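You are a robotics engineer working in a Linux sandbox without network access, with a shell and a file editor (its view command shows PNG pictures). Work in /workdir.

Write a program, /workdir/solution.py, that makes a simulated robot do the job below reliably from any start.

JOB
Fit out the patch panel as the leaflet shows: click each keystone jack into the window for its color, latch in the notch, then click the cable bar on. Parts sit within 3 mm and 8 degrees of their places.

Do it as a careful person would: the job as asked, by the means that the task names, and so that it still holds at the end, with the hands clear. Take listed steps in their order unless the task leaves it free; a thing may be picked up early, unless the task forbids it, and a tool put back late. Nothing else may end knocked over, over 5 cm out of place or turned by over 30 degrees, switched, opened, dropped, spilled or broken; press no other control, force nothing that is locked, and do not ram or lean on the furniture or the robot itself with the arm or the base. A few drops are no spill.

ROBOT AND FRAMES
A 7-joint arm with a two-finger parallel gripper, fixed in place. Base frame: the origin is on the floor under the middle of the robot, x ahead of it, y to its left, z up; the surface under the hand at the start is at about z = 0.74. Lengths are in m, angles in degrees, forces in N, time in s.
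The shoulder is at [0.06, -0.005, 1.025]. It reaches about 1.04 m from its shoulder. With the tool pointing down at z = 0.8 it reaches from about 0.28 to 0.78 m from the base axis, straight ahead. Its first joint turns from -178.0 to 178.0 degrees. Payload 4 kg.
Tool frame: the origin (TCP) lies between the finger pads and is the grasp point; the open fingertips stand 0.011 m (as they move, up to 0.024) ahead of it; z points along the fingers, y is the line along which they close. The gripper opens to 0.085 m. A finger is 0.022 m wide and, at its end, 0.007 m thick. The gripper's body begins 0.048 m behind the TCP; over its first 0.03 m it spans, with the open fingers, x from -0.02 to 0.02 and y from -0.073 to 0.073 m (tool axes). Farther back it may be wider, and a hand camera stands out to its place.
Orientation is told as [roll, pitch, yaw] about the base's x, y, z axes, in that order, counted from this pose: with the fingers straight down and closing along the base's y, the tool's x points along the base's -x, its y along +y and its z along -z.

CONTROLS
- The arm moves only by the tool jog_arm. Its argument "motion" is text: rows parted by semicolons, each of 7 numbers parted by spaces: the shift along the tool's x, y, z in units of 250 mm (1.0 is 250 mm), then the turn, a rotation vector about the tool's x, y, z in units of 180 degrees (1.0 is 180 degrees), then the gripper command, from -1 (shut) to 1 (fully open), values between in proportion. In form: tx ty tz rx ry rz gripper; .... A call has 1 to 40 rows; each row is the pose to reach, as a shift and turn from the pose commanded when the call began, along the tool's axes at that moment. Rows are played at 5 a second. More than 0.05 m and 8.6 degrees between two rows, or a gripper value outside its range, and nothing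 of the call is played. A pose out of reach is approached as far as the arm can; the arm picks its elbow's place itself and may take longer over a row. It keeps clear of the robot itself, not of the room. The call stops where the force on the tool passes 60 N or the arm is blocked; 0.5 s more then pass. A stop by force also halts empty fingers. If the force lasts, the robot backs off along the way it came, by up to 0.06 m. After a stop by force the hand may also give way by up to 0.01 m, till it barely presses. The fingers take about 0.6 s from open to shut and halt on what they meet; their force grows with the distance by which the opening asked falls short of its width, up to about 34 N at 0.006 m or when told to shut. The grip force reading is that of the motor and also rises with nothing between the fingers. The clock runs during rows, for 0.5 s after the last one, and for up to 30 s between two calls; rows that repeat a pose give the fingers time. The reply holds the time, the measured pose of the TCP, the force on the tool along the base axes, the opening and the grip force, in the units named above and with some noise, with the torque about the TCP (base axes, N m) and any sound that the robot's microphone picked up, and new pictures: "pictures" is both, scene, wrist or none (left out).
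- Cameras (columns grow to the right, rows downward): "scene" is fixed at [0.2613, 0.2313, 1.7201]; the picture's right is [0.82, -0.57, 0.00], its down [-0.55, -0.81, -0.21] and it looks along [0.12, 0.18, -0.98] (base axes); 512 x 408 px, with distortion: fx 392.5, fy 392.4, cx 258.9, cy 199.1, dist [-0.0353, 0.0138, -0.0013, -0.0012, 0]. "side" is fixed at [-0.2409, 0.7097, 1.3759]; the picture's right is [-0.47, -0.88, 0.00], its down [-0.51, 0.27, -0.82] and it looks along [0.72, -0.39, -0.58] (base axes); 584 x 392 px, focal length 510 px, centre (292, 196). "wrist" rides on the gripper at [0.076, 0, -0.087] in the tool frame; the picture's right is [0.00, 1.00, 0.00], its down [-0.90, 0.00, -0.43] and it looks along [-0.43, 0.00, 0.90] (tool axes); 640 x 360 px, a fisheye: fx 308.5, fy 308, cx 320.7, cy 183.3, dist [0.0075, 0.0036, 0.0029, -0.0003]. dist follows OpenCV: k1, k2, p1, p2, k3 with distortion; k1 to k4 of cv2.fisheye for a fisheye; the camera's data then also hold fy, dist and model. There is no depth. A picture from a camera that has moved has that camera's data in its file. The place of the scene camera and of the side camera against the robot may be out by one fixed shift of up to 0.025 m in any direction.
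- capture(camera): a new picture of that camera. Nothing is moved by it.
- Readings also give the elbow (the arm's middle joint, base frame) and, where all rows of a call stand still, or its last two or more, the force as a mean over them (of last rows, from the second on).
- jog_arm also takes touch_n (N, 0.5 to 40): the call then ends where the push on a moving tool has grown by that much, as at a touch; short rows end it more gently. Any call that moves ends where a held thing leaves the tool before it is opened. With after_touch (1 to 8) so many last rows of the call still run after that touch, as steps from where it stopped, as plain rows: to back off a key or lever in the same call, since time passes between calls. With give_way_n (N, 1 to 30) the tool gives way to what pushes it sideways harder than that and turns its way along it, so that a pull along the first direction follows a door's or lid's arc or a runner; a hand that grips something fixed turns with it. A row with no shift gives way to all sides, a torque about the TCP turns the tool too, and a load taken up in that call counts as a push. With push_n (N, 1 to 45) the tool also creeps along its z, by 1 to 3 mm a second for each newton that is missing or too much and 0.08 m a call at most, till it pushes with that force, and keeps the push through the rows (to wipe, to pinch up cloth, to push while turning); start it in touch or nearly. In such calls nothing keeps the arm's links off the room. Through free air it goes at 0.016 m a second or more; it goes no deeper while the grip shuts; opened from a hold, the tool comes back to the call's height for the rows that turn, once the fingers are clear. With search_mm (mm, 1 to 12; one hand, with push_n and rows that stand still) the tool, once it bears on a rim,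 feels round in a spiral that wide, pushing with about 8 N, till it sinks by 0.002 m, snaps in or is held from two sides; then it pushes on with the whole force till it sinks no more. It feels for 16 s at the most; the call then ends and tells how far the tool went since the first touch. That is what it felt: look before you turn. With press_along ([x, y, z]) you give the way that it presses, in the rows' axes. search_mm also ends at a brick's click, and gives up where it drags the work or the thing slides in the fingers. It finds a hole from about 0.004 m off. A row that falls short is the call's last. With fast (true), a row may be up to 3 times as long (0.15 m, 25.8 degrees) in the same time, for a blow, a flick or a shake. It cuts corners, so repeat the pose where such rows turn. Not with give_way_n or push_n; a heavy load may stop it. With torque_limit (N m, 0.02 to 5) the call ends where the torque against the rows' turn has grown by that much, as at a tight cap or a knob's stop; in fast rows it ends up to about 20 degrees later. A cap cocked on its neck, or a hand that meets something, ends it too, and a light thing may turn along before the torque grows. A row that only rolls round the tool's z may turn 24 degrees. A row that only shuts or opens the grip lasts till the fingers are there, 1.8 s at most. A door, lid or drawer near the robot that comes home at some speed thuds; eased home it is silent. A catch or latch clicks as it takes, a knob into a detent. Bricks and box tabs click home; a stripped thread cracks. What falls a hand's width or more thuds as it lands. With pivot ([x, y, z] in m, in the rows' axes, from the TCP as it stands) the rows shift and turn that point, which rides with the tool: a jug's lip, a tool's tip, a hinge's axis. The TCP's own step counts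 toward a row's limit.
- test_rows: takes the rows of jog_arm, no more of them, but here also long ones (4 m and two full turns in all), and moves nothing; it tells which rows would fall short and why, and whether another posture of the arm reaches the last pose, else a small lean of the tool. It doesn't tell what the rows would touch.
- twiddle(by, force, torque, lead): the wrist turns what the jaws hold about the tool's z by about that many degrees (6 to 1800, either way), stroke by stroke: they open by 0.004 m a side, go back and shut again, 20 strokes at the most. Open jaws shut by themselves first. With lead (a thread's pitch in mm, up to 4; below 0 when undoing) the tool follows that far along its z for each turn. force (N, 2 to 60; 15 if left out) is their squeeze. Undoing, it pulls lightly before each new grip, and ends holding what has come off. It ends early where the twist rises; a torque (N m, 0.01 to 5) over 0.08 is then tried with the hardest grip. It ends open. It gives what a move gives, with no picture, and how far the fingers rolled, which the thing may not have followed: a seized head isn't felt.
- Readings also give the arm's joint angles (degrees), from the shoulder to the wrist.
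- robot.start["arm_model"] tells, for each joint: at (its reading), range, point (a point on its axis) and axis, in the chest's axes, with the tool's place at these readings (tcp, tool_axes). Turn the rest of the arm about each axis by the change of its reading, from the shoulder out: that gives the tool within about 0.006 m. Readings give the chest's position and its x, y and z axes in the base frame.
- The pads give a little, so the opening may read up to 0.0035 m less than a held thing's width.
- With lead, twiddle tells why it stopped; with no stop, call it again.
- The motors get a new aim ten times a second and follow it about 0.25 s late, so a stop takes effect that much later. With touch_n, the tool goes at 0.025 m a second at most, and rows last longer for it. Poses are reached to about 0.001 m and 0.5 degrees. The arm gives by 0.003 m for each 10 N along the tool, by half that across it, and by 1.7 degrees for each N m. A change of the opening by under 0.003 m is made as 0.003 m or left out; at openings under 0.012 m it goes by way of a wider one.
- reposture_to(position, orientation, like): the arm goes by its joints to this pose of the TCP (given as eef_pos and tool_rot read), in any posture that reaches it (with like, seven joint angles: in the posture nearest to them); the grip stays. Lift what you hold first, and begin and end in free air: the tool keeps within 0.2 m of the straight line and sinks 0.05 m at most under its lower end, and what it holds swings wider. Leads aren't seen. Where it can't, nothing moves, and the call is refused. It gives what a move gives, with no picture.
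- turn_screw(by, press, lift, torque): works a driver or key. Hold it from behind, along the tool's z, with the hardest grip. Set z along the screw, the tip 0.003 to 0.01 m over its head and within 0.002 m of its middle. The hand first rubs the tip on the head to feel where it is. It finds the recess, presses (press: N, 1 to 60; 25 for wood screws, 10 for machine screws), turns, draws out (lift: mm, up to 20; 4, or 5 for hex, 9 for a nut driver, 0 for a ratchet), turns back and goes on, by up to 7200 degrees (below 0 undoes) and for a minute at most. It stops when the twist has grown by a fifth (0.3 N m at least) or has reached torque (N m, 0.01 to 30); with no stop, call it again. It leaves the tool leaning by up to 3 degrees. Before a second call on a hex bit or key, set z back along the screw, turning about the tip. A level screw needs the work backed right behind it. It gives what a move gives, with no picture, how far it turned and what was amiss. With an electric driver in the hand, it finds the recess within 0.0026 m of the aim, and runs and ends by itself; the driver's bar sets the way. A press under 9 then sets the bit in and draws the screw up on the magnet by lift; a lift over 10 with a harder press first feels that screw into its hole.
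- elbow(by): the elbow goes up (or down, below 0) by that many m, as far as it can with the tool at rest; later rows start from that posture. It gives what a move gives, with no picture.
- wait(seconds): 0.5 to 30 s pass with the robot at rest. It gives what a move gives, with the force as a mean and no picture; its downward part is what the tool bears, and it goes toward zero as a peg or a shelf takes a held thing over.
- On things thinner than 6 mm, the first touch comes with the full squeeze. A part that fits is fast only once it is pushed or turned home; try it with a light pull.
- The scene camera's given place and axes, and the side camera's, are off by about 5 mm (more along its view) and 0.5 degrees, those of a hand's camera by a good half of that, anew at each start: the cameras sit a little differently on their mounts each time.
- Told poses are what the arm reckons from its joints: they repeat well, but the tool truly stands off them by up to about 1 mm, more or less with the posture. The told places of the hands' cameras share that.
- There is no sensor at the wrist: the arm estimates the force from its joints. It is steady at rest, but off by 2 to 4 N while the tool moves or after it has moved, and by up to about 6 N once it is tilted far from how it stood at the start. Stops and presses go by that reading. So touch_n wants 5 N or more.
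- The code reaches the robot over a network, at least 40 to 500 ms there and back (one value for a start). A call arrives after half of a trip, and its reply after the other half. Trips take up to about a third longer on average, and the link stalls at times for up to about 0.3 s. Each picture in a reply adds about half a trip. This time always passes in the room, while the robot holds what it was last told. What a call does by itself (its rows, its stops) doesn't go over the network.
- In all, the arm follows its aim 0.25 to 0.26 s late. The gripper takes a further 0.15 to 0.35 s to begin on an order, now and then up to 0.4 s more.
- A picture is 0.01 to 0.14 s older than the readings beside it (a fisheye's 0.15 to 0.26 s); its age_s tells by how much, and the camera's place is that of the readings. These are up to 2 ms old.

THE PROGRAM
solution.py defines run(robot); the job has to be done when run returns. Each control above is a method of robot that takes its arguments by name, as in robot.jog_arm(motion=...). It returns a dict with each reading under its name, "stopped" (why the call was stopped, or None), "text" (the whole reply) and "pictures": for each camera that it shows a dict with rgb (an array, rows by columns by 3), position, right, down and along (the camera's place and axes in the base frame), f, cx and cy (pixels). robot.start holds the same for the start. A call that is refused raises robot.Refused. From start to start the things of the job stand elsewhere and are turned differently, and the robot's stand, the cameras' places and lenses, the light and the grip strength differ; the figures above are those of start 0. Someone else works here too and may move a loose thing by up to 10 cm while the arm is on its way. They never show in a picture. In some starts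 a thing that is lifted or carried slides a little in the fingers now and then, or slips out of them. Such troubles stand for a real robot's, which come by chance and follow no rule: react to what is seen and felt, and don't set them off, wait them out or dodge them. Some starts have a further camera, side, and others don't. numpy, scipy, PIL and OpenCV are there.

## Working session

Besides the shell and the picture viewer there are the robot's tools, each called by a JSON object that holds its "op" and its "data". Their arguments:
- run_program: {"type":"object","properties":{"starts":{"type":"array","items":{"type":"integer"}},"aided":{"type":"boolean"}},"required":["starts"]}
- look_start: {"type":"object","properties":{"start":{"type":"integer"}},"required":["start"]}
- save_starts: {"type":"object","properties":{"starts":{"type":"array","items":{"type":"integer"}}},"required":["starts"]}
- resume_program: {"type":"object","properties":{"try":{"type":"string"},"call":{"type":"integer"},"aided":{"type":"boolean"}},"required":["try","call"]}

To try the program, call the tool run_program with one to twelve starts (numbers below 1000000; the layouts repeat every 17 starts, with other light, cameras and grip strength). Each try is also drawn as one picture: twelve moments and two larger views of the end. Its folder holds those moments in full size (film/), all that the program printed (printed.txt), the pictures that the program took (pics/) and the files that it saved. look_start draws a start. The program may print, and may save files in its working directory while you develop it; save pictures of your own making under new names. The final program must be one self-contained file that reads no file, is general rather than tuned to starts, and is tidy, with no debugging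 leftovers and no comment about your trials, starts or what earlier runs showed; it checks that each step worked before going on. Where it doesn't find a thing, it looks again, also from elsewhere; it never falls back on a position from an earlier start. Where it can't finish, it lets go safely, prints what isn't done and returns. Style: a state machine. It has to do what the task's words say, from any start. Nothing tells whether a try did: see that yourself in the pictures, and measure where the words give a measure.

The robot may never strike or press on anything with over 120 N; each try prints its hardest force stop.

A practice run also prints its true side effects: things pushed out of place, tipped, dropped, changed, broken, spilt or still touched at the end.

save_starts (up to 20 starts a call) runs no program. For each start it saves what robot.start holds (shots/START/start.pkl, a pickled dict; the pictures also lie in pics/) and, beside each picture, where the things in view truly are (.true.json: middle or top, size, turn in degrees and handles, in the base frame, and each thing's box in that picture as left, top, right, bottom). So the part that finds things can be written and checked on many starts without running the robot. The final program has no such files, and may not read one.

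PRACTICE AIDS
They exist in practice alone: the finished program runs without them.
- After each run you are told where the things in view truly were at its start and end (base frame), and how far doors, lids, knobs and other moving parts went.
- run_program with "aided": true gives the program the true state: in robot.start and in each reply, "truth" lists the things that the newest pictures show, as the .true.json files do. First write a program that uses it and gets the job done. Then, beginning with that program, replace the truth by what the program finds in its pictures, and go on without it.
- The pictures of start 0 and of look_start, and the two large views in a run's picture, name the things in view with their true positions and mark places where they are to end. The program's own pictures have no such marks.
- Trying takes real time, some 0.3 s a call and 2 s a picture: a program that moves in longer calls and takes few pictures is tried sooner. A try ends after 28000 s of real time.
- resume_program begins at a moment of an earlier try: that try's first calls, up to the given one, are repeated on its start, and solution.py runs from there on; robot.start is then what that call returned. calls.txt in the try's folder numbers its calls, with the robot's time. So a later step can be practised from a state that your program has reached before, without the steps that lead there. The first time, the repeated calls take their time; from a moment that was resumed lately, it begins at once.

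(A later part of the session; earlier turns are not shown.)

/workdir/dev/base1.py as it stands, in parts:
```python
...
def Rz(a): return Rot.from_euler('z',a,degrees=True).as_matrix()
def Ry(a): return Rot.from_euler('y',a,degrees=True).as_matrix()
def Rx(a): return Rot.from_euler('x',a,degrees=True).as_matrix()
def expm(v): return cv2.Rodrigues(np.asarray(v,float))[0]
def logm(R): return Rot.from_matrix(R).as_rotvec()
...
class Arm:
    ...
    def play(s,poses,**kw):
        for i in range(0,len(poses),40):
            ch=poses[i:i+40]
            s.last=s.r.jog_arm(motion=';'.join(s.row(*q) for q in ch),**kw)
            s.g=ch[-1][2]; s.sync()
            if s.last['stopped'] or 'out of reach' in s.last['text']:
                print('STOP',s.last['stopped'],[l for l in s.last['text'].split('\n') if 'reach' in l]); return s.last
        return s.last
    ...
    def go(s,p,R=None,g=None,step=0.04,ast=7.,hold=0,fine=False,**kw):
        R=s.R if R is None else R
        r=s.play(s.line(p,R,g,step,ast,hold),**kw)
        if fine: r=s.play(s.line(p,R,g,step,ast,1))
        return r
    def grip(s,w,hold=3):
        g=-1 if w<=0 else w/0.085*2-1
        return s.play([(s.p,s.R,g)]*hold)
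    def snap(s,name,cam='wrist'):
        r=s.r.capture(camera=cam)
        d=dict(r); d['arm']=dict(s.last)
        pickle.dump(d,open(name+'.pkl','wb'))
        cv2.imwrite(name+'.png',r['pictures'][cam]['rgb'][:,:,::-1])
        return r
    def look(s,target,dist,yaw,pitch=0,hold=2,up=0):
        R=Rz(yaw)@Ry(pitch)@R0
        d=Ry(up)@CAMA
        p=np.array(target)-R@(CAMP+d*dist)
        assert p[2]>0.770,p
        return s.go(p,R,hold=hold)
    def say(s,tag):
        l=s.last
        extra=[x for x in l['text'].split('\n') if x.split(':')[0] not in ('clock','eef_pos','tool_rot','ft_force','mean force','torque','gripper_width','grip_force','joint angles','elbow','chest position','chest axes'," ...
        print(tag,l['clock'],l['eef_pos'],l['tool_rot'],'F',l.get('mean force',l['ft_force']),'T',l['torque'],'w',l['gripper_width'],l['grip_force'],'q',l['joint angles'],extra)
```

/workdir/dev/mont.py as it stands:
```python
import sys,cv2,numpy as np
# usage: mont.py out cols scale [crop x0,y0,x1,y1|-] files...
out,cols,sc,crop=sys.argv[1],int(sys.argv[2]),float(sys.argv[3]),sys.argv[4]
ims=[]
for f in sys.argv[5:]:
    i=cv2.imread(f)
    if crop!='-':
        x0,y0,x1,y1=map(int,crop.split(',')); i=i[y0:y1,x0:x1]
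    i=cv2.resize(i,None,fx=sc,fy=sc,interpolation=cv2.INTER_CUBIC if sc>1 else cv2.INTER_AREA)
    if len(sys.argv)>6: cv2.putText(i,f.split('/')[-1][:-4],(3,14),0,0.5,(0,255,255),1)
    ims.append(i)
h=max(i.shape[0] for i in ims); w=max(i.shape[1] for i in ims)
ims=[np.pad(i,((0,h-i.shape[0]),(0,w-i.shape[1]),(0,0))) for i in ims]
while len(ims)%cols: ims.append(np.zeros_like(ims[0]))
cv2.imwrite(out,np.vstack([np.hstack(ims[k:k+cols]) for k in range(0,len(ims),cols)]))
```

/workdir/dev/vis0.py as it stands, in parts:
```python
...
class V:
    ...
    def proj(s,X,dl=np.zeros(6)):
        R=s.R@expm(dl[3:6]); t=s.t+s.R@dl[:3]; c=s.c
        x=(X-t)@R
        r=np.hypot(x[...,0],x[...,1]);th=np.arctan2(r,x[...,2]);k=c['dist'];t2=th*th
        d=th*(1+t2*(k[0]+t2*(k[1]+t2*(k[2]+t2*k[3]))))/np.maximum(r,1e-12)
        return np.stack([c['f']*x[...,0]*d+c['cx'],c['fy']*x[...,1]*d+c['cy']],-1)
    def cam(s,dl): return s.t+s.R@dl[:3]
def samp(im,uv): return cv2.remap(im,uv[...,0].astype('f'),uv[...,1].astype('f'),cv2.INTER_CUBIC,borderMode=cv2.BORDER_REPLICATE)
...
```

View /tmp/a.png

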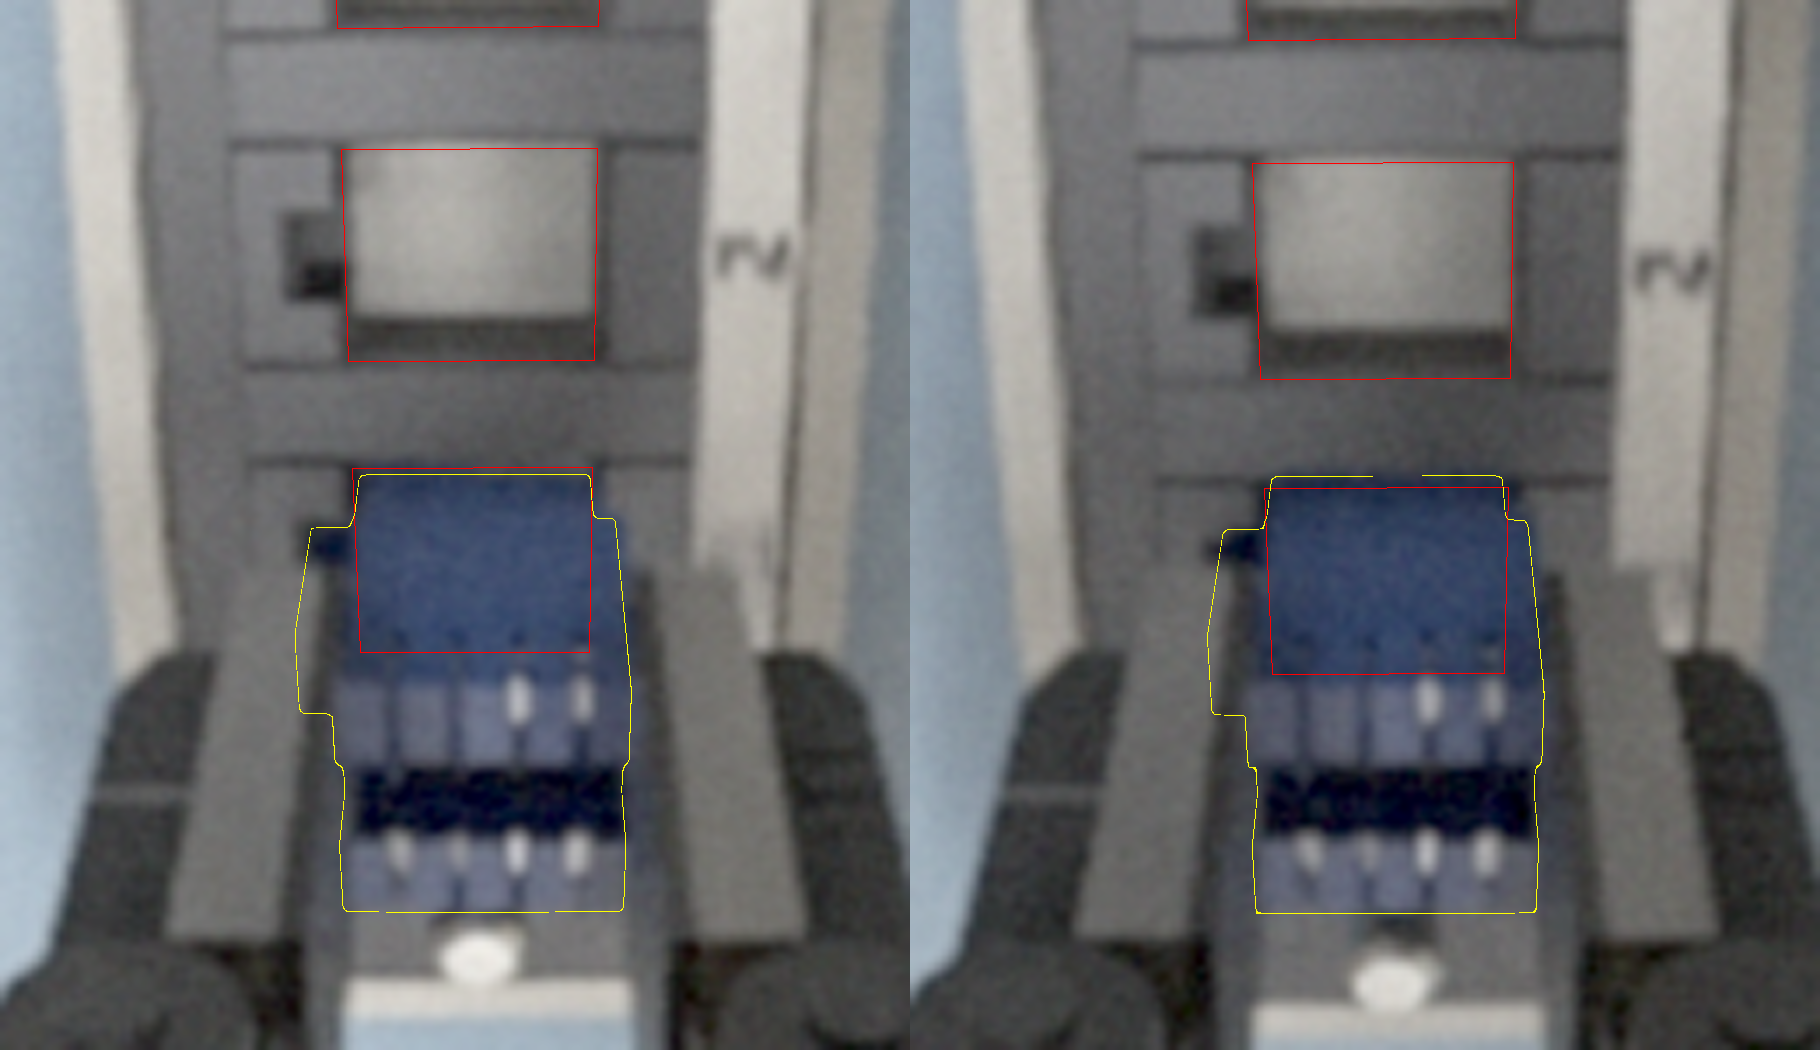

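```bash
cd /workdir; cat dev/base1.py > solution.py; cat >> solution.py <<'EOF'
def frame(z,y):
    z=z/np.linalg.norm(z); return np.array([np.cross(y,z),y,z]).T
def run(robot):
    a=Arm(robot); a.g=-1
    P=np.array([0.3969,0.43697,0.759]); Rp=Rz(-45.03)
    G=frame(np.array([0,0,-1.]),np.array([0,-1.,0])); gp=np.array([0,-.0007,.018+.024])
    def err(p): return np.round(Rp.T@(a.p-p)*1e3,2),np.round(np.degrees(logm(a.R@(Rp@G).T)),2)
    for w,h in((-.084,.02),(.06,.02),(-.03,.04),(-.084,.003)):
        p=P+Rp@[w,0,h]+Rp@gp
        a.go(p,Rp@G); print('move',*err(p),a.last['clock'])
        if h!=.04:
            for k in range(2): a.play([(a.p,a.R,-1)]*3); print('  hold',*err(p),a.last['clock'])
        for k in range(4): a.play([(p,Rp@G,-1)]*2); print('  fix',*err(p),a.last['clock'])
    for k in range(12):
        r=a.go(a.p+[0,0,-.001],hold=1); a.say('down'); print(err(p))
        if 'click' in r['text']: break
    print([x for x in a.r.capture(camera='wrist')['truth'] if 'blue' in x['name']])
EOF
```

```text
(no output)
```

{"op": "resume_program", "data": {"try": "runs/007_start0", "call": 31, "aided": true}}

```text
start 0: the program ran to its end; ended at 101 s after 39 calls; force stops 0; side effects: pp blue is still touched; picture: runs/008_start0/film.png
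truly, at the start (base frame, m): blue keystone middle [0.339, 0.318, 0.756], turned 96.0 degrees; orange keystone middle [0.201, 0.457, 0.756], turned 12.0 degrees; green keystone middle [0.643, 0.299, 0.756], turned 167.0 degrees; white keystone middle [0.249, 0.427, 0.756], turned 34.0 degrees; red keystone middle [0.308, 0.713, 0.751], turned 16.0 degrees; yellow keystone middle [0.606, 0.347, 0.756], turned 144.0 degrees; purple keystone middle [0.445, 0.58, 0.751], turned 65.0 degrees; pink keystone middle [0.558, 0.27, 0.756], turned 65.0 degrees; cable bar middle [0.566, 0.483, 0.752], turned -9.0 degrees; panel kit board middle [0.385, 0.428, 0.748], turned -45.0 degrees; patch panel middle [0.396, 0.438, 0.759], turned -45.0 degrees
truly, at the end (base frame, m): blue keystone middle [0.338, 0.499, 0.767], turned -45.0 degrees; orange keystone middle [0.201, 0.457, 0.756], turned 13.0 degrees; green keystone middle [0.643, 0.299, 0.756], turned 167.0 degrees; white keystone middle [0.249, 0.427, 0.756], turned 34.0 degrees; red keystone middle [0.308, 0.713, 0.751], turned 16.0 degrees; yellow keystone middle [0.606, 0.347, 0.756], turned 143.0 degrees; purple keystone middle [0.445, 0.58, 0.751], turned 65.0 degrees; pink keystone middle [0.558, 0.27, 0.756], turned 65.0 degrees; cable bar middle [0.566, 0.483, 0.752], turned -9.0 degrees; patch panel middle [0.396, 0.438, 0.759], turned -45.0 degrees; panel kit board middle [0.385, 0.428, 0.748], turned -45.0 degrees; panel leaflet middle [0.69, 0.65, 0.873], turned -47.0 degrees
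1, 0.8024] [0.1, -0.2, 135.1] F [-0.3, -1.4, 0.1] T [0.25, -0.17, 0.03] w 0.0175 33.9 q [72.2, 50.0, 21.7, 78.7, -20.4, 55.2, -90.9] []
(array([-0.31, -0.03, -1.6 ]), array([0.07, 0.21, 0.13]))
down 90.3 [0.3367, 0.4961, 0.8012] [0.1, -0.2, 135.1] F [0.0, -1.5, 0.2] T [0.28, -0.06, 0.0] w 0.0175 33.8 q [72.2, 50.1, 21.6, 78.7, -20.4, 55.1, -90.8] []
(array([-0.38, -0.1 , -2.8 ]), array([0.07, 0.21, 0.13]))
down 91.4 [0.3367, 0.4959, 0.8002] [0.1, -0.2, 135.1] F [0.7, -1.4, 0.5] T [0.23, 0.06, -0.01] w 0.0175 33.9 q [72.2, 50.2, 21.6, 78.8, -20.4, 54.9, -90.8] []
(array([-0.24, -0.24, -3.8 ]), array([0.07, 0.21, 0.13]))
down 92.5 [0.3369, 0.4962, 0.7994] [0.0, -0.2, 135.1] F [0.7, -1.1, 0.8] T [0.22, 0.01, 0.03] w 0.0175 32.9 q [72.2, 50.2, 21.6, 78.8, -20.5, 54.8, -90.8] []
(array([-0.31,  0.11, -4.6 ]), array([0.14, 0.14, 0.13]))
down 93.7 [0.337, 0.4963, 0.7983] [0.1, -0.2, 135.1] F [0.4, -1.0, 0.9] T [0.2, 0.01, 0.04] w 0.0175 33.8 q [72.2, 50.3, 21.5, 78.9, -20.5, 54.7, -90.8] []
(array([-0.31,  0.25, -5.7 ]), array([0.07, 0.21, 0.13]))
down 94.8 [0.3368, 0.4961, 0.7971] [0.1, -0.2, 135.1] F [0.5, -1.0, 0.7] T [0.12, 0.07, 0.08] w 0.0175 33.0 q [72.2, 50.4, 21.5, 78.9, -20.5, 54.6, -90.7] []
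(array([-0.31, -0.03, -6.9 ]), array([0.07, 0.21, 0.13]))
down 95.9 [0.3369, 0.4962, 0.7962] [0.1, -0.2, 135.1] F [0.3, -0.3, 0.6] T [0.0, 0.09, 0.1] w 0.0175 34.2 q [72.1, 50.5, 21.5, 78.9, -20.6, 54.4, -90.7] []
(array([-0.31,  0.11, -7.8 ]), array([0.07, 0.21, 0.13]))
down 97.1 [0.3369, 0.4963, 0.7951] [0.1, -0.2, 135.1] F [-0.1, -0.8, 0.8] T [0.04, 0.03, 0.1] w 0.0175 33.9 q [72.1, 50.6, 21.4, 79.0, -20.6, 54.3, -90.7] []
(array([-0.38,  0.18, -8.9 ]), array([0.07, 0.21, 0.13]))
down 98.2 [0.337, 0.4964, 0.7946] [0.0, -0.2, 135.1] F [-0.2, -1.2, 2.1] T [0.07, 0.05, 0.12] w 0.0175 34.0 q [72.1, 50.6, 21.4, 79.0, -20.6, 54.2, -90.7] []
(array([-0.38,  0.32, -9.4 ]), array([0.14, 0.14, 0.13]))
down 99.3 [0.3369, 0.4964, 0.7945] [0.0, -0.2, 135.1] F [-0.4, -1.3, 3.3] T [0.07, 0.03, 0.11] w 0.0175 33.8 q [72.1, 50.7, 21.4, 79.0, -20.6, 54.2, -90.7] []
(array([-0.45,  0.25, -9.5 ]), array([0.14, 0.14, 0.13]))
down 100.5 [0.3371, 0.4967, 0.7945] [0.0, -0.2, 135.1] F [-0.6, -1.5, 5.0] T [0.05, 0.0, 0.12] w 0.0175 33.6 q [72.1, 50.7, 21.4, 78.9, -20.6, 54.2, -90.7] []
(array([-0.52,  0.61, -9.5 ]), array([0.14, 0.14, 0.13]))
[{'name': 'blue keystone', 'centre': [0.338, 0.499, 0.767], 'size': [0.017, 0.021, 0.029], 'yaw': -45.0, 'tilt': 1, 'foot_top_z': [0.752, 0.781]}]
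```

```bash
cd /workdir; cat runs/007_start0/calls.txt | tail -22
```

```text
23 42.5 s jog_arm
24 43.7 s jog_arm
25 43.9 s capture
26 44.3 s capture
27 50.3 s jog_arm
28 51.5 s jog_arm
29 53.2 s jog_arm
30 54.5 s jog_arm
31 55.9 s jog_arm
32 57.4 s jog_arm
33 58.5 s jog_arm
34 58.8 s capture
35 61.2 s jog_arm
36 61.4 s capture
37 63.5 s jog_arm
38 65.4 s jog_arm
39 67.4 s jog_arm
40 69.3 s jog_arm
41 69.5 s capture
42 71.0 s jog_arm
43 73.5 s jog_arm
44 73.8 s capture
```

```bash
cd /workdir; grep -v '^down' runs/008_start0/printed.txt | head -27; cat dev/base1.py > solution.py; cat >> solution.py <<'EOF'
def run(robot):
    a=Arm(robot); a.g=-1
    for k in range(12):
        r=a.go(a.p+[0,0,-.0015],hold=1); a.say('down')
        if 'click' in r['text']: break
    r=a.play([(a.p,a.R,-1)]*3); a.say('rest')
    print([x for x in a.r.capture(camera='wrist')['truth'] if 'blue' in x['name']])
    a.snap('in')
    for k in range(8):
        r=a.go(a.p+[0,0,.002],hold=1); a.say('up')
        if r['ft_force'][2]<-7: break
    a.grip(.03); a.go(a.p+[0,0,.03]); a.snap('out')
    print([x for x in a.r.capture(camera='wrist')['truth'] if 'blue' in x['name']])
EOF
```

```text
move [-0.1  -0.24 -0.  ] [ 0.07 -0.21 -0.07] 56.8
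  hold [-0.03 -0.17 -0.1 ] [ 0.07 -0.21 -0.07] 58.1
  hold [-0.03 -0.17 -0.1 ] [ 0.07 -0.21 -0.07] 59.5
  fix [0.61 0.18 0.3 ] [-0.07  0.5  -0.07] 60.6
  fix [-0.17  0.11  0.3 ] [ 0.14 -0.28 -0.07] 61.7
  fix [-0.1   0.18  0.1 ] [-0.35  0.07 -0.07] 62.9
  fix [ 0.4  -0.31 -0.6 ] [ 0.42  0.14 -0.07] 64.0
move [-0.62 -0.24  1.  ] [ 0.21 -0.07  0.13] 65.5
  hold [-0.41 -0.31  1.  ] [ 0.07 -0.21  0.03] 66.8
  hold [-0.41 -0.31  1.1 ] [ 0.07 -0.21  0.03] 68.2
  fix [ 0.29  0.82 -0.7 ] [-0.35  0.07  0.03] 69.3
  fix [-0.41 -0.03  0.1 ] [ 0.07 -0.21  0.03] 70.5
  fix [ 0.65  0.19 -0.  ] [-0.07  0.49  0.13] 71.6
  fix [-0.55 -0.17  0.3 ] [ 0.07 -0.21  0.03] 72.7
move [ 0.78 -0.21 -0.6 ] [-0.   -0.28  0.03] 74.0
  fix [-0.92  0.49  0.4 ] [-0.07  0.49  0.03] 75.2
  fix [ 0.28 -0.57  0.3 ] [ 0.07 -0.21  0.03] 76.3
  fix [0.28 0.28 0.2 ] [ 0.07 -0.21  0.03] 77.4
  fix [-0.78  0.49 -0.9 ] [-0.    0.57  0.13] 78.6
move [ 0.89 -0.38  0.  ] [ 0.07 -0.35 -0.47] 79.7
  hold [ 0.4  -0.17  0.  ] [ 0.07 -0.21 -0.37] 81.0
  hold [ 0.4  -0.17  0.  ] [ 0.07 -0.21 -0.37] 82.4
  fix [ 0.4  -0.17 -0.1 ] [ 0.07 -0.21  0.13] 83.5
  fix [-0.03  0.11 -0.1 ] [-0.35  0.07  0.13] 84.6
  fix [-0.17  0.11  0.4 ] [ 0.21 -0.21 -0.37] 85.8
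  fix [-0.59 -0.17 -1.3 ] [-0.    0.28  0.13] 86.9
(array([-0.38,  0.04, -0.6 ]), array([0.07, 0.21, 0.13]))
```

{"op": "resume_program", "data": {"try": "runs/008_start0", "call": 69, "aided": true}}

```text
start 0: the program ran to its end; ended at 129 s after 27 calls; force stops 0; side effects: none; picture: runs/009_start0/film.png
truly, at the start (base frame, m): blue keystone middle [0.339, 0.318, 0.756], turned 96.0 degrees; orange keystone middle [0.201, 0.457, 0.756], turned 12.0 degrees; green keystone middle [0.643, 0.299, 0.756], turned 167.0 degrees; white keystone middle [0.249, 0.427, 0.756], turned 34.0 degrees; red keystone middle [0.308, 0.713, 0.751], turned 16.0 degrees; yellow keystone middle [0.606, 0.347, 0.756], turned 144.0 degrees; purple keystone middle [0.445, 0.58, 0.751], turned 65.0 degrees; pink keystone middle [0.558, 0.27, 0.756], turned 65.0 degrees; cable bar middle [0.566, 0.483, 0.752], turned -9.0 degrees; panel kit board middle [0.385, 0.428, 0.748], turned -45.0 degrees; patch panel middle [0.396, 0.438, 0.759], turned -45.0 degrees
truly, at the end (base frame, m): blue keystone middle [0.338, 0.499, 0.766], turned -45.0 degrees; orange keystone middle [0.201, 0.457, 0.756], turned 12.0 degrees; green keystone middle [0.643, 0.299, 0.756], turned 167.0 degrees; white keystone middle [0.249, 0.427, 0.756], turned 34.0 degrees; red keystone middle [0.308, 0.713, 0.751], turned 16.0 degrees; yellow keystone middle [0.606, 0.347, 0.756], turned 144.0 degrees; purple keystone middle [0.445, 0.58, 0.751], turned 65.0 degrees; pink keystone middle [0.558, 0.27, 0.756], turned 65.0 degrees; cable bar middle [0.566, 0.483, 0.752], turned -9.0 degrees; patch panel middle [0.396, 0.439, 0.759], turned -45.0 degrees; panel kit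 board middle [0.385, 0.428, 0.748], turned -45.0 degrees; panel leaflet middle [0.69, 0.65, 0.873], turned -47.0 degrees
2, 135.0] F [-3.9, -6.5, 22.3] T [-0.13, 0.06, 0.09] w 0.0175 33.4 q [72.1, 50.8, 21.4, 79.0, -20.7, 53.8, -90.7] []
down 110.6 [0.3372, 0.4973, 0.7934] [-0.2, -0.2, 135.0] F [-4.8, -7.5, 25.5] T [-0.17, 0.03, 0.1] w 0.0175 34.1 q [72.1, 50.8, 21.4, 79.0, -20.7, 53.8, -90.7] []
down 111.8 [0.3372, 0.4973, 0.7934] [-0.2, -0.2, 135.0] F [-5.0, -8.0, 27.4] T [-0.23, 0.05, 0.09] w 0.0175 33.9 q [72.1, 50.8, 21.4, 79.0, -20.7, 53.8, -90.7] []
down 112.9 [0.3372, 0.4973, 0.7933] [-0.2, -0.2, 135.0] F [-5.5, -9.0, 30.6] T [-0.23, 0.08, 0.1] w 0.0175 34.2 q [72.1, 50.8, 21.3, 78.9, -20.7, 53.9, -90.7] []
down 114.0 [0.3372, 0.4973, 0.7933] [-0.2, -0.3, 135.0] F [-5.9, -9.5, 32.4] T [-0.26, 0.12, 0.1] w 0.0175 33.9 q [72.1, 50.8, 21.3, 78.9, -20.7, 53.9, -90.7] []
rest 115.4 [0.3372, 0.4974, 0.7933] [-0.2, -0.3, 135.0] F [-5.79, -9.59, 32.21] T [-0.25, 0.12, 0.1] w 0.0175 33.5 q [72.0, 50.8, 21.3, 78.9, -20.7, 53.8, -90.7] []
[{'name': 'blue keystone', 'centre': [0.338, 0.499, 0.766], 'size': [0.017, 0.021, 0.029], 'yaw': -45.0, 'tilt': 1, 'foot_top_z': [0.751, 0.78]}]
up 117.2 [0.3373, 0.4974, 0.7933] [-0.2, -0.3, 135.1] F [-6.1, -8.0, 28.8] T [-0.19, 0.11, 0.1] w 0.0175 33.4 q [72.0, 50.8, 21.3, 79.0, -20.7, 53.8, -90.6] []
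up 118.4 [0.3373, 0.4974, 0.7933] [-0.2, -0.4, 135.1] F [-5.4, -6.9, 25.6] T [-0.17, 0.1, 0.1] w 0.0175 33.6 q [72.0, 50.8, 21.2, 79.0, -20.7, 53.8, -90.6] []
up 119.5 [0.3373, 0.4974, 0.7933] [-0.2, -0.4, 135.1] F [-4.9, -5.8, 22.3] T [-0.11, 0.07, 0.1] w 0.0175 33.5 q [72.0, 50.8, 21.2, 79.0, -20.7, 53.8, -90.6] []
up 120.6 [0.3373, 0.4974, 0.7933] [-0.2, -0.3, 135.1] F [-4.2, -4.9, 19.1] T [-0.05, 0.06, 0.11] w 0.0175 34.5 q [72.0, 50.8, 21.2, 79.0, -20.7, 53.8, -90.6] []
up 121.8 [0.3373, 0.4974, 0.7933] [-0.2, -0.3, 135.1] F [-3.7, -3.8, 15.9] T [-0.03, 0.03, 0.11] w 0.0175 34.0 q [72.0, 50.7, 21.2, 79.1, -20.7, 53.8, -90.6] []
up 122.9 [0.3373, 0.4974, 0.7933] [-0.2, -0.3, 135.1] F [-3.0, -2.7, 12.3] T [0.0, 0.04, 0.11] w 0.0175 34.3 q [72.0, 50.7, 21.2, 79.1, -20.7, 53.7, -90.6] []
up 124.0 [0.3373, 0.4974, 0.7934] [-0.2, -0.3, 135.1] F [-2.4, -1.7, 9.1] T [0.06, 0.01, 0.1] w 0.0175 33.4 q [72.0, 50.7, 21.2, 79.1, -20.7, 53.7, -90.6] []
up 125.2 [0.3373, 0.4974, 0.7934] [-0.2, -0.3, 135.1] F [-1.9, -0.6, 5.7] T [0.11, -0.03, 0.1] w 0.0175 34.0 q [72.0, 50.7, 21.2, 79.1, -20.7, 53.7, -90.6] []
[{'name': 'blue keystone', 'centre': [0.338, 0.499, 0.766], 'size': [0.017, 0.021, 0.029], 'yaw': -45.0, 'tilt': 0, 'foot_top_z': [0.751, 0.78]}]
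```

```bash
cd /workdir; head -9 runs/009_start0/printed.txt | sed 's/ q \[[^]]*\]//'
```

```text
down 101.6 [0.3372, 0.4967, 0.7944] [-0.1, -0.2, 135.1] F [-0.7, -1.7, 7.6] T [0.06, 0.01, 0.12] w 0.0175 33.6 []
down 102.7 [0.3372, 0.4967, 0.7944] [-0.1, -0.2, 135.1] F [-1.1, -2.3, 9.7] T [0.04, 0.01, 0.1] w 0.0175 34.2 []
down 103.8 [0.3372, 0.4968, 0.7943] [-0.1, -0.3, 135.0] F [-1.6, -3.1, 12.8] T [-0.02, 0.05, 0.1] w 0.0175 34.0 []
down 105.0 [0.3372, 0.4968, 0.7943] [-0.1, -0.3, 135.0] F [-2.0, -3.7, 14.5] T [-0.03, 0.05, 0.1] w 0.0175 33.7 []
down 106.1 [0.3372, 0.4969, 0.7942] [-0.1, -0.3, 135.0] F [-2.5, -4.7, 17.8] T [-0.06, 0.07, 0.09] w 0.0175 33.9 []
down 107.2 [0.3373, 0.497, 0.7942] [-0.1, -0.3, 135.0] F [-2.7, -5.2, 19.4] T [-0.07, 0.1, 0.08] w 0.0175 34.1 []
down 108.4 [0.3371, 0.4971, 0.7934] [-0.2, -0.2, 135.0] F [-3.6, -6.0, 20.7] T [-0.12, 0.04, 0.09] w 0.0175 33.7 ['heard: snap']
down 109.5 [0.3372, 0.4972, 0.7934] [-0.2, -0.2, 135.0] F [-3.9, -6.5, 22.3] T [-0.13, 0.06, 0.09] w 0.0175 33.4 []
down 110.6 [0.3372, 0.4973, 0.7934] [-0.2, -0.2, 135.0] F [-4.8, -7.5, 25.5] T [-0.17, 0.03, 0.1] w 0.0175 34.1 []
```

```bash
cd /workdir; cat dev/base1.py > solution.py; cat >> solution.py <<'EOF'
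def frame(z,y):
    z=z/np.linalg.norm(z); return np.array([np.cross(y,z),y,z]).T
def run(robot):
    a=Arm(robot); a.g=-1
    P=np.array([0.3969,0.43697,0.759]); Rp=Rz(-45.03)
    G=frame(np.array([0,0,-1.]),np.array([0,-1.,0])); gp=np.array([0,-.0007,.018+.024])
    def err(p): return np.round(Rp.T@(a.p-p)*1e3,2)
    for w,dx,dy in((-.084,.001,0),(-.06,-.0015,.001),(-.036,0,-.002),(0.012,.002,.002),(0.06,-.0025,-.0015),(.084,0,.001)):
        p=P+Rp@[w,0,0]+Rp@gp; o=Rp@[dx,dy,0]
        a.go(p+o+[0,0,.015],Rp@G); a.go(p+o+[0,0,.003],step=.004); print('start',err(p),a.last['clock'])
        r=a.go(a.p+[0,0,-.009],step=.001,touch_n=5); print('touch',err(p),r['ft_force'])
        r=a.play([(a.p,a.R,-1)]*5,push_n=8,search_mm=4); print('search',err(p),r['clock'],r['ft_force'],r['text'].split('\n')[-4:])
        a.say('x')
        print([(x['centre'],x['tilt'],x['yaw']) for x in a.r.capture(camera='wrist')['truth'] if 'blue' in x['name']])
        a.go(a.p+[0,0,.02],step=.004)
EOF
```

```text
(no output)
```

{"op": "resume_program", "data": {"try": "runs/007_start0", "call": 31, "aided": true}}

```text
start 0: the program ran to its end; ended at 139 s after 36 calls; force stops 0; side effects: pp blue is still touched; picture: runs/010_start0/film.png
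truly, at the start (base frame, m): blue keystone middle [0.339, 0.318, 0.756], turned 96.0 degrees; orange keystone middle [0.201, 0.457, 0.756], turned 12.0 degrees; green keystone middle [0.643, 0.299, 0.756], turned 167.0 degrees; white keystone middle [0.249, 0.427, 0.756], turned 34.0 degrees; red keystone middle [0.308, 0.713, 0.751], turned 16.0 degrees; yellow keystone middle [0.606, 0.347, 0.756], turned 144.0 degrees; purple keystone middle [0.445, 0.58, 0.751], turned 65.0 degrees; pink keystone middle [0.558, 0.27, 0.756], turned 65.0 degrees; cable bar middle [0.566, 0.483, 0.752], turned -9.0 degrees; panel kit board middle [0.385, 0.428, 0.748], turned -45.0 degrees; patch panel middle [0.396, 0.438, 0.759], turned -45.0 degrees
truly, at the end (base frame, m): blue keystone middle [0.456, 0.379, 0.786], turned -45.0 degrees; orange keystone middle [0.201, 0.457, 0.756], turned 12.0 degrees; green keystone middle [0.643, 0.299, 0.756], turned 167.0 degrees; white keystone middle [0.249, 0.427, 0.756], turned 34.0 degrees; red keystone middle [0.308, 0.713, 0.751], turned 16.0 degrees; yellow keystone middle [0.606, 0.347, 0.756], turned 144.0 degrees; purple keystone middle [0.445, 0.58, 0.751], turned 65.0 degrees; pink keystone middle [0.558, 0.27, 0.756], turned 65.0 degrees; cable bar middle [0.566, 0.483, 0.752], turned -9.0 degrees; patch panel middle [0.396, 0.438, 0.759], turned -45.0 degrees; panel kit board middle [0.385, 0.428, 0.748], turned -45.0 degrees; panel leaflet middle [0.69, 0.65, 0.873], turned -47.0 degrees
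93] [-0.3, -0.2, 135.0] F [0.59, -2.38, 6.47] T [0.22, -0.13, 0.17] w 0.0175 33.9 q [62.7, 48.5, 20.6, 84.2, -20.1, 50.6, -80.7] ['the tool went since the first touch: [-0.0048, -0.0001, -0.0083]', 'stopped in row 5: it sank and bears again, or is held from two sides; the commanded pose is now the measured one']
[([0.404, 0.43, 0.766], 0, -45.0)]
start [-2.81 -1.72  2.7 ] 112.2
STOP stopped in row 9: the force on the tool changed by as much as was asked; the commanded pose now lies on the row's line, as far along as the tool got []
touch [-2.81 -2.15 -0.4 ] [1.0, -1.8, 0.2]
STOP stopped in row 5: it sank and bears again, or is held from two sides; the commanded pose is now the measured one []
search [-1.61 -0.95 -8.3 ] 124.6 [0.5, -1.4, 1.4] ['the tool went since the first touch: [0.0015, -0.0001, -0.0078]', 'chest position: [0.0001, 0.0001, 1.0247]', 'chest axes: [[1.0, 0.0, 0.0], [0.0, 1.0, 0.0], [0.0, 0.0, 1.0]]', 'stopped in row 5: it sank and bears again, or is held from two sides; the commanded pose is now the measured one']
x 124.6 [0.437, 0.3945, 0.7927] [-0.6, 0.4, 134.7] F [1.36, -2.85, 7.23] T [0.12, -0.03, 0.13] w 0.0175 33.3 q [58.1, 48.0, 20.5, 85.3, -19.4, 49.6, -76.7] ['the tool went since the first touch: [0.0015, -0.0001, -0.0078]', 'stopped in row 5: it sank and bears again, or is held from two sides; the commanded pose is now the measured one']
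[([0.438, 0.396, 0.766], 1, -45.0)]
start [0.05 0.98 3.3 ] 129.5
STOP stopped in row 9: the force on the tool changed by as much as was asked; the commanded pose now lies on the row's line, as far along as the tool got []
touch [-0.02  1.33 -0.7 ] [-0.5, -2.0, 1.6]
STOP stopped in row 5: it sank and bears again, or is held from two sides; the commanded pose is now the measured one []
search [-0.16 -0.93 -8.3 ] 136.7 [-1.1, -0.6, 0.3] ['the tool went since the first touch: [-0.0017, -0.0014, -0.0075]', 'chest position: [0.0001, 0.0001, 1.0247]', 'chest axes: [[1.0, 0.0, 0.0], [0.0, 1.0, 0.0], [0.0, 0.0, 1.0]]', 'stopped in row 5: it sank and bears again, or is held from two sides; the commanded pose is now the measured one']
x 136.7 [0.455, 0.3765, 0.7927] [-0.2, -0.1, 134.8] F [-2.32, -3.09, 7.12] T [0.19, -0.19, 0.11] w 0.0175 33.5 q [54.7, 48.2, 19.8, 84.7, -19.3, 50.4, -73.8] ['the tool went since the first touch: [-0.0017, -0.0014, -0.0075]', 'stopped in row 5: it sank and bears again, or is held from two sides; the commanded pose is now the measured one']
[([0.456, 0.379, 0.765], 0, -45.0)]
```

```bash
cd /workdir; grep -v -e '^STOP' -e '^search' runs/010_start0/printed.txt | sed 's/ q \[[^]]*\]//' | cut -c1-420; grep '^search' runs/010_start0/printed.txt | cut -c1-60
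```

```text
start [1.11 0.96 3.  ] 58.1
touch [1.11 0.82 0.4 ] [0.8, 0.1, 1.1]
x 67.3 [0.3368, 0.4963, 0.7946] [0.2, 0.3, 134.9] F [-0.39, -1.78, 7.49] T [0.27, -0.07, -0.14] w 0.0175 34.4 ['the tool went since the first touch: [-0.0017, 0.0004, -0.0068]', 'stopped in row 5: it sank and bears again, or is held from two sides; the commanded pose is now the measured one']
[([0.338, 0.498, 0.767], 1, -45.0)]
start [-1.61  0.48  2.7 ] 72.0
touch [-1.68  1.54  0.  ] [-0.7, -1.6, -0.2]
x 79.9 [0.3541, 0.4787, 0.7931] [-0.3, -0.2, 134.9] F [-1.5, -2.35, 6.78] T [0.34, 0.04, 0.08] w 0.0175 33.8 ['the tool went since the first touch: [0.0, -0.0026, -0.0077]', 'stopped in row 5: it sank and bears again, or is held from two sides; the commanded pose is now the measured one']
[([0.355, 0.481, 0.766], 0, -45.0)]
start [ 0.77 -2.83  2.6 ] 84.6
touch [ 0.41 -1.21 -0.9 ] [-0.9, 0.2, 1.1]
x 90.5 [0.3704, 0.4613, 0.7933] [-0.4, 0.1, 135.0] F [-1.15, -0.79, 6.05] T [0.07, -0.18, 0.26] w 0.0175 33.8 ['the tool went since the first touch: [-0.0002, 0.0003, -0.0066]', 'stopped in row 5: it sank and bears again, or is held from two sides; the commanded pose is now the measured one']
[([0.371, 0.463, 0.766], 0, -45.0)]
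start [2.47 2.21 2.8 ] 95.2
touch [2.26 2.57 0.1 ] [0.4, -1.7, 0.0]
x 107.0 [0.4035, 0.4282, 0.793] [-0.3, -0.2, 135.0] F [0.59, -2.38, 6.47] T [0.22, -0.13, 0.17] w 0.0175 33.9 ['the tool went since the first touch: [-0.0048, -0.0001, -0.0083]', 'stopped in row 5: it sank and bears again, or is held from two sides; the commanded pose is now the measured one']
[([0.404, 0.43, 0.766], 0, -45.0)]
start [-2.81 -1.72  2.7 ] 112.2
touch [-2.81 -2.15 -0.4 ] [1.0, -1.8, 0.2]
x 124.6 [0.437, 0.3945, 0.7927] [-0.6, 0.4, 134.7] F [1.36, -2.85, 7.23] T [0.12, -0.03, 0.13] w 0.0175 33.3 ['the tool went since the first touch: [0.0015, -0.0001, -0.0078]', 'stopped in row 5: it sank and bears again, or is held from two sides; the commanded pose is now the measured one']
[([0.438, 0.396, 0.766], 1, -45.0)]
start [0.05 0.98 3.3 ] 129.5
touch [-0.02  1.33 -0.7 ] [-0.5, -2.0, 1.6]
x 136.7 [0.455, 0.3765, 0.7927] [-0.2, -0.1, 134.8] F [-2.32, -3.09, 7.12] T [0.19, -0.19, 0.11] w 0.0175 33.5 ['the tool went since the first touch: [-0.0017, -0.0014, -0.0075]', 'stopped in row 5: it sank and bears again, or is held from two sides; the commanded pose is now the measured one']
[([0.456, 0.379, 0.765], 0, -45.0)]
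search [-0.45  0.11 -6.4 ] 67.3 [0.0, -1.6, 1.6] ['the tool 
search [ 0.23 -0.09 -7.9 ] 79.9 [0.1, -2.0, -0.3] ['the tool
search [ 0.06 -0.85 -7.7 ] 90.5 [-0.7, -0.6, 1.1] ['the tool
search [-1.13 -0.83 -8.  ] 107.0 [0.3, -1.6, -0.8] ['the too
search [-1.61 -0.95 -8.3 ] 124.6 [0.5, -1.4, 1.4] ['the tool
search [-0.16 -0.93 -8.3 ] 136.7 [-1.1, -0.6, 0.3] ['the too
```

```bash
cd /workdir; cat dev/base1.py > solution.py; cat >> solution.py <<'EOF'
def run(robot):
    a=Arm(robot)
    T={t['name']:t for t in robot.start['truth']}
    b=T['cable bar'];C=np.array(b['centre']);u=Rz(b['yaw'])[:,0]
    k=0
    for yaw,pitch,d,off in [(-45,0,.19,-.09),(-45,-25,.17,-.11),(-135,0,.19,-.09),(-135,-20,.18,-.11),(135,0,.19,-.09),(135,0,.26,0),(90,-10,.19,.1),(90,-10,.19,-.1)]:
        a.look(C+u*off,d,yaw,pitch); a.snap('c%02d'%k); k+=1
EOF
```

```text
(no output)
```

{"op": "run_program", "data": {"starts": [0], "aided": true}}

```text
start 0: the program ran to its end; ended at 26 s after 16 calls; force stops 0; side effects: none; picture: runs/011_start0/film.png
truly, at the start (base frame, m): blue keystone middle [0.339, 0.318, 0.756], turned 96.0 degrees; orange keystone middle [0.201, 0.457, 0.756], turned 12.0 degrees; green keystone middle [0.643, 0.299, 0.756], turned 167.0 degrees; white keystone middle [0.249, 0.427, 0.756], turned 34.0 degrees; red keystone middle [0.308, 0.713, 0.751], turned 16.0 degrees; yellow keystone middle [0.606, 0.347, 0.756], turned 144.0 degrees; purple keystone middle [0.445, 0.58, 0.751], turned 65.0 degrees; pink keystone middle [0.558, 0.27, 0.756], turned 65.0 degrees; cable bar middle [0.566, 0.483, 0.752], turned -9.0 degrees; panel kit board middle [0.385, 0.428, 0.748], turned -45.0 degrees; patch panel middle [0.396, 0.438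, 0.759], turned -45.0 degrees
truly, at the end (base frame, m): blue keystone middle [0.339, 0.318, 0.756], turned 96.0 degrees; orange keystone middle [0.201, 0.457, 0.756], turned 12.0 degrees; green keystone middle [0.643, 0.299, 0.756], turned 167.0 degrees; white keystone middle [0.249, 0.427, 0.756], turned 34.0 degrees; red keystone middle [0.308, 0.713, 0.751], turned 16.0 degrees; yellow keystone middle [0.606, 0.347, 0.756], turned 144.0 degrees; purple keystone middle [0.445, 0.58, 0.751], turned 65.0 degrees; pink keystone middle [0.558, 0.27, 0.756], turned 65.0 degrees; cable bar middle [0.566, 0.483, 0.752], turned -9.0 degrees; patch panel middle [0.396, 0.438, 0.759], turned -45.0 degrees; panel kit board middle [0.385, 0.428, 0.748], turned -45.0 degrees; panel leaflet middle [0.69, 0.65, 0.873], turned -47.0 degrees
STOP None ['out of reach, approached as far as the arm can: row 3 (row 3: joint 4 at its end (1 is at the shoulder); short by 0.009 m and 8.0 degrees)']
```

```bash
cd /workdir; python3 dev/mont.py /tmp/a.png 3 1 - runs/011_start0/c0*.png
```

```text
(no output)
```

View /tmp/a.png

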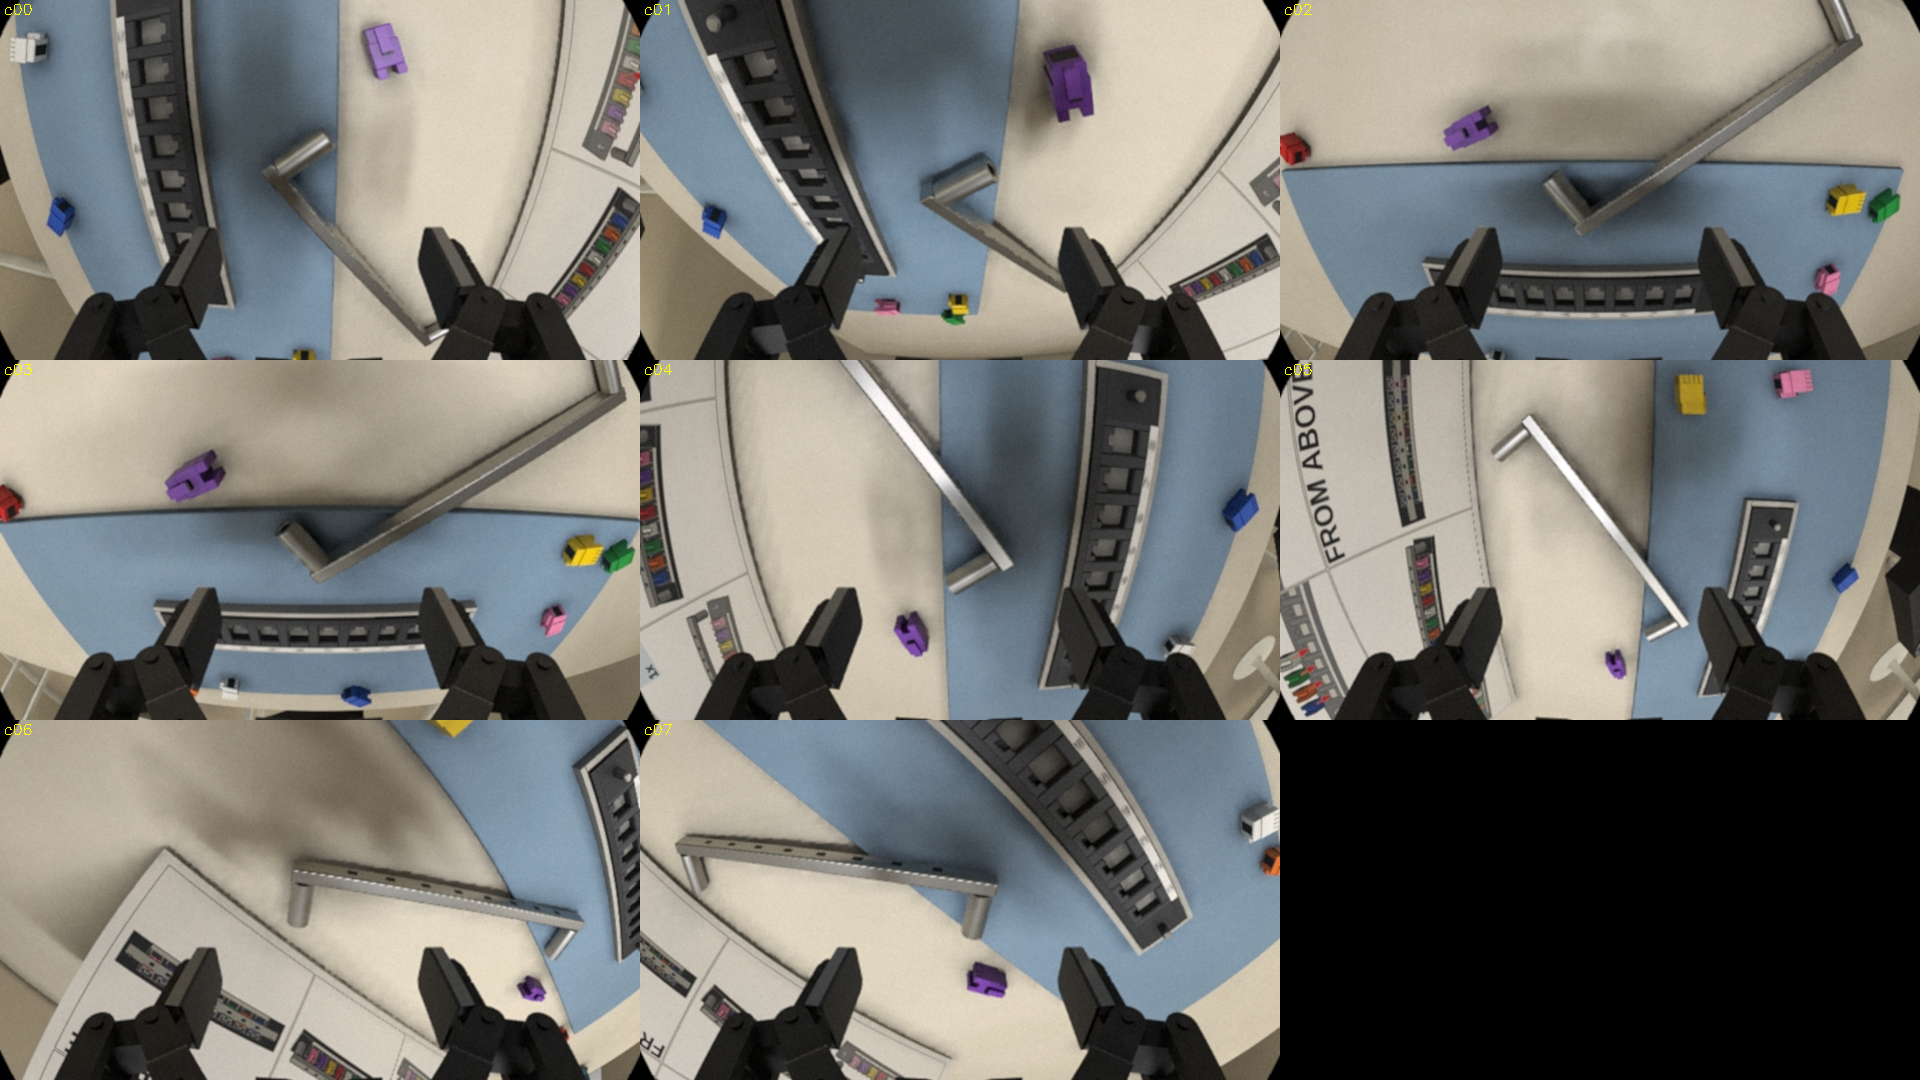

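```bash
cd /workdir; cat > /tmp/t.py <<'EOF'
exec(open('dev/vis0.py').read())
dl=np.load('/tmp/dl0.npy')
vs=[V('runs/011_start0/c%02d.pkl'%k) for k in range(8)]
def model(g,o):
    hx,hy,z0,z1,lx,r=g*1e-3; P=[];T=[]
    def seg(a,b,n):
        a=np.array(a);b=np.array(b)
        for t in (np.arange(n)+.5)/n: P.append(a+(b-a)*t);T.append((b-a)/np.linalg.norm(b-a))
    for sy in(-1,1):
        for sz,z in((-1,z0),(1,z1)):
            if (sy*o[1]>.007)!=(sz*(o[2]-.039)>.005): seg([-.1,sy*hy,z],[.1,sy*hy,z],30)
    for sx in(-1,1):
        for sy in(-1,1):
            if (sx*o[0]>.12)!=(sy*o[1]>.007): seg([sx*hx,sy*hy,z0+.002],[sx*hx,sy*hy,z1-.002],3)
        d=np.array([o[0]-sx*.112,o[1],0]);d/=np.linalg.norm(d);n=np.array([-d[1],d[0],0])
        for s in(-1,1): seg(s*n*r+[sx*lx,0,.003],s*n*r+[sx*lx,0,.025],8)
        for a in(-.7,-.35,0,.35,.7):
            k=1 if o[2]>0 else -1
            P.append([sx*lx,0,0]+r*(k*d*np.cos(a)+n*np.sin(a)));T.append(-k*d*np.sin(a)+n*np.cos(a))
    return np.array(P),np.array(T)
R=Rz(-9)@Ry(2.5)@Rx(90);t=np.array([.5665,.482,.752])-R@[0,0,.022]
x=np.r_[np.zeros(6),120,7,35,44,112,7,np.zeros(24)];g0=x[6:12].copy()
def world(x,k,o=None):
    Rr=R@expm(x[3:6]*.01);tt=t+(x[:3]+x[12+3*k:15+3*k])*1e-3
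    if o is None:o=(vs[k].cam(dl)-tt)@Rr
    p,tn=model(x[6:12],o);return p@Rr.T+tt,tn@Rr.T,o
for it,L in enumerate((8,6,4,3,3,2,2)):
    obs=[]
    for k,v in enumerate(vs):
        X,Tn,o=world(x,k)
        uv=v.proj(X,dl);tt=v.proj(X+Tn*1e-3,dl)-uv;n=np.stack([-tt[:,1],tt[:,0]],1);n/=np.linalg.norm(n,axis=1)[:,None]
        s=np.arange(-L-1,L+1.01,.25);pr=samp(v.im,uv[:,None]+n[:,None]*s[None,:,None]);gr=np.linalg.norm(pr[:,6:]-pr[:,:-6],axis=2)
        j=(np.sqrt(gr)*np.exp(-.5*(s[3:-3]/L)**2)).argmax(1);off=s[3:-3][j]
        ok=(gr.max(1)>14)&(uv[:,0]>30)&(uv[:,0]<610)&(uv[:,1]>6)&(uv[:,1]<350)&~((uv[:,1]>220)&(abs(uv[:,0]-320)>90))
        obs.append((ok,n,uv+n*off[:,None],o))
    res=lambda x:np.concatenate([((v.proj(world(x,k,o)[0],dl)-tg)*n).sum(1)[ok] for k,(v,(ok,n,tg,o)) in enumerate(zip(vs,obs))]+[x[12:]*1.5,(x[6:12]-g0)*(10 if it<3 else .1)])
    x=least_squares(res,x,loss='soft_l1',f_scale=.4,max_nfev=8).x
    print(x[:12].round(2),np.median(abs(res(x))))
print(t+x[:3]*1e-3,(R@expm(x[3:6]*.01)).round(4).tolist())
out=[]
for k in(0,1,3,7):
    im=cv2.resize(vs[k].im,None,fx=2,fy=2).astype('u1')
    for p in vs[k].proj(world(x,k)[0],dl): cv2.circle(im,tuple(((p+.5)*2).astype(int)),1,(255,0,0),-1)
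    out.append(im[100:560,(300,300,480,0)[len(out)]:][:,:800])
cv2.imwrite('/tmp/a.png',np.vstack([np.hstack(out[:2]),np.hstack(out[2:])])[:,:,::-1])
EOF
python3 /tmp/t.py
```

```text
[  0.37  -0.78  -1.37   2.52   0.16   0.18 119.58   8.3   35.58  41.53
 111.57   6.6 ] 0.7083146735211032
[  0.45  -0.55  -2.45   1.5    0.16   0.21 119.48   8.98  36.07  41.24
 111.99   6.59] 0.5920000282212414
[ 4.8000e-01 -6.4000e-01 -2.5600e+00  1.3300e+00  5.0000e-02  3.1000e-01
  1.1933e+02  9.1300e+00  3.5990e+01  4.1140e+01  1.1199e+02  6.5900e+00] 0.4740051573960993
[ 4.6000e-01 -1.0700e+00 -1.3000e+00  6.6000e-01  3.0000e-02  3.5000e-01
  1.1764e+02  9.8600e+00  3.6060e+01  4.0460e+01  1.1100e+02  6.5600e+00] 0.3474602166015681
[ 4.800e-01 -1.250e+00 -1.230e+00  7.300e-01  1.000e-02  3.900e-01
  1.174e+02  1.015e+01  3.613e+01  4.035e+01  1.110e+02  6.600e+00] 0.33955349760054254
[ 4.3000e-01 -1.2800e+00 -1.1700e+00  1.0500e+00 -2.0000e-02  4.1000e-01
  1.1741e+02  1.0160e+01  3.6080e+01  4.0340e+01  1.1098e+02  6.6200e+00] 0.2523419966480753
[ 4.4000e-01 -1.3000e+00 -1.1600e+00  1.4600e+00 -5.0000e-02  4.7000e-01
  1.1739e+02  1.0200e+01  3.5980e+01  4.0320e+01  1.1104e+02  6.6300e+00] 0.24550467082518454
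[0.57038002 0.50243366 0.75084054] [[0.9869, 0.0361, -0.1575], [-0.1568, -0.0205, -0.9874], [-0.0389, 0.9991, -0.0146]]
```

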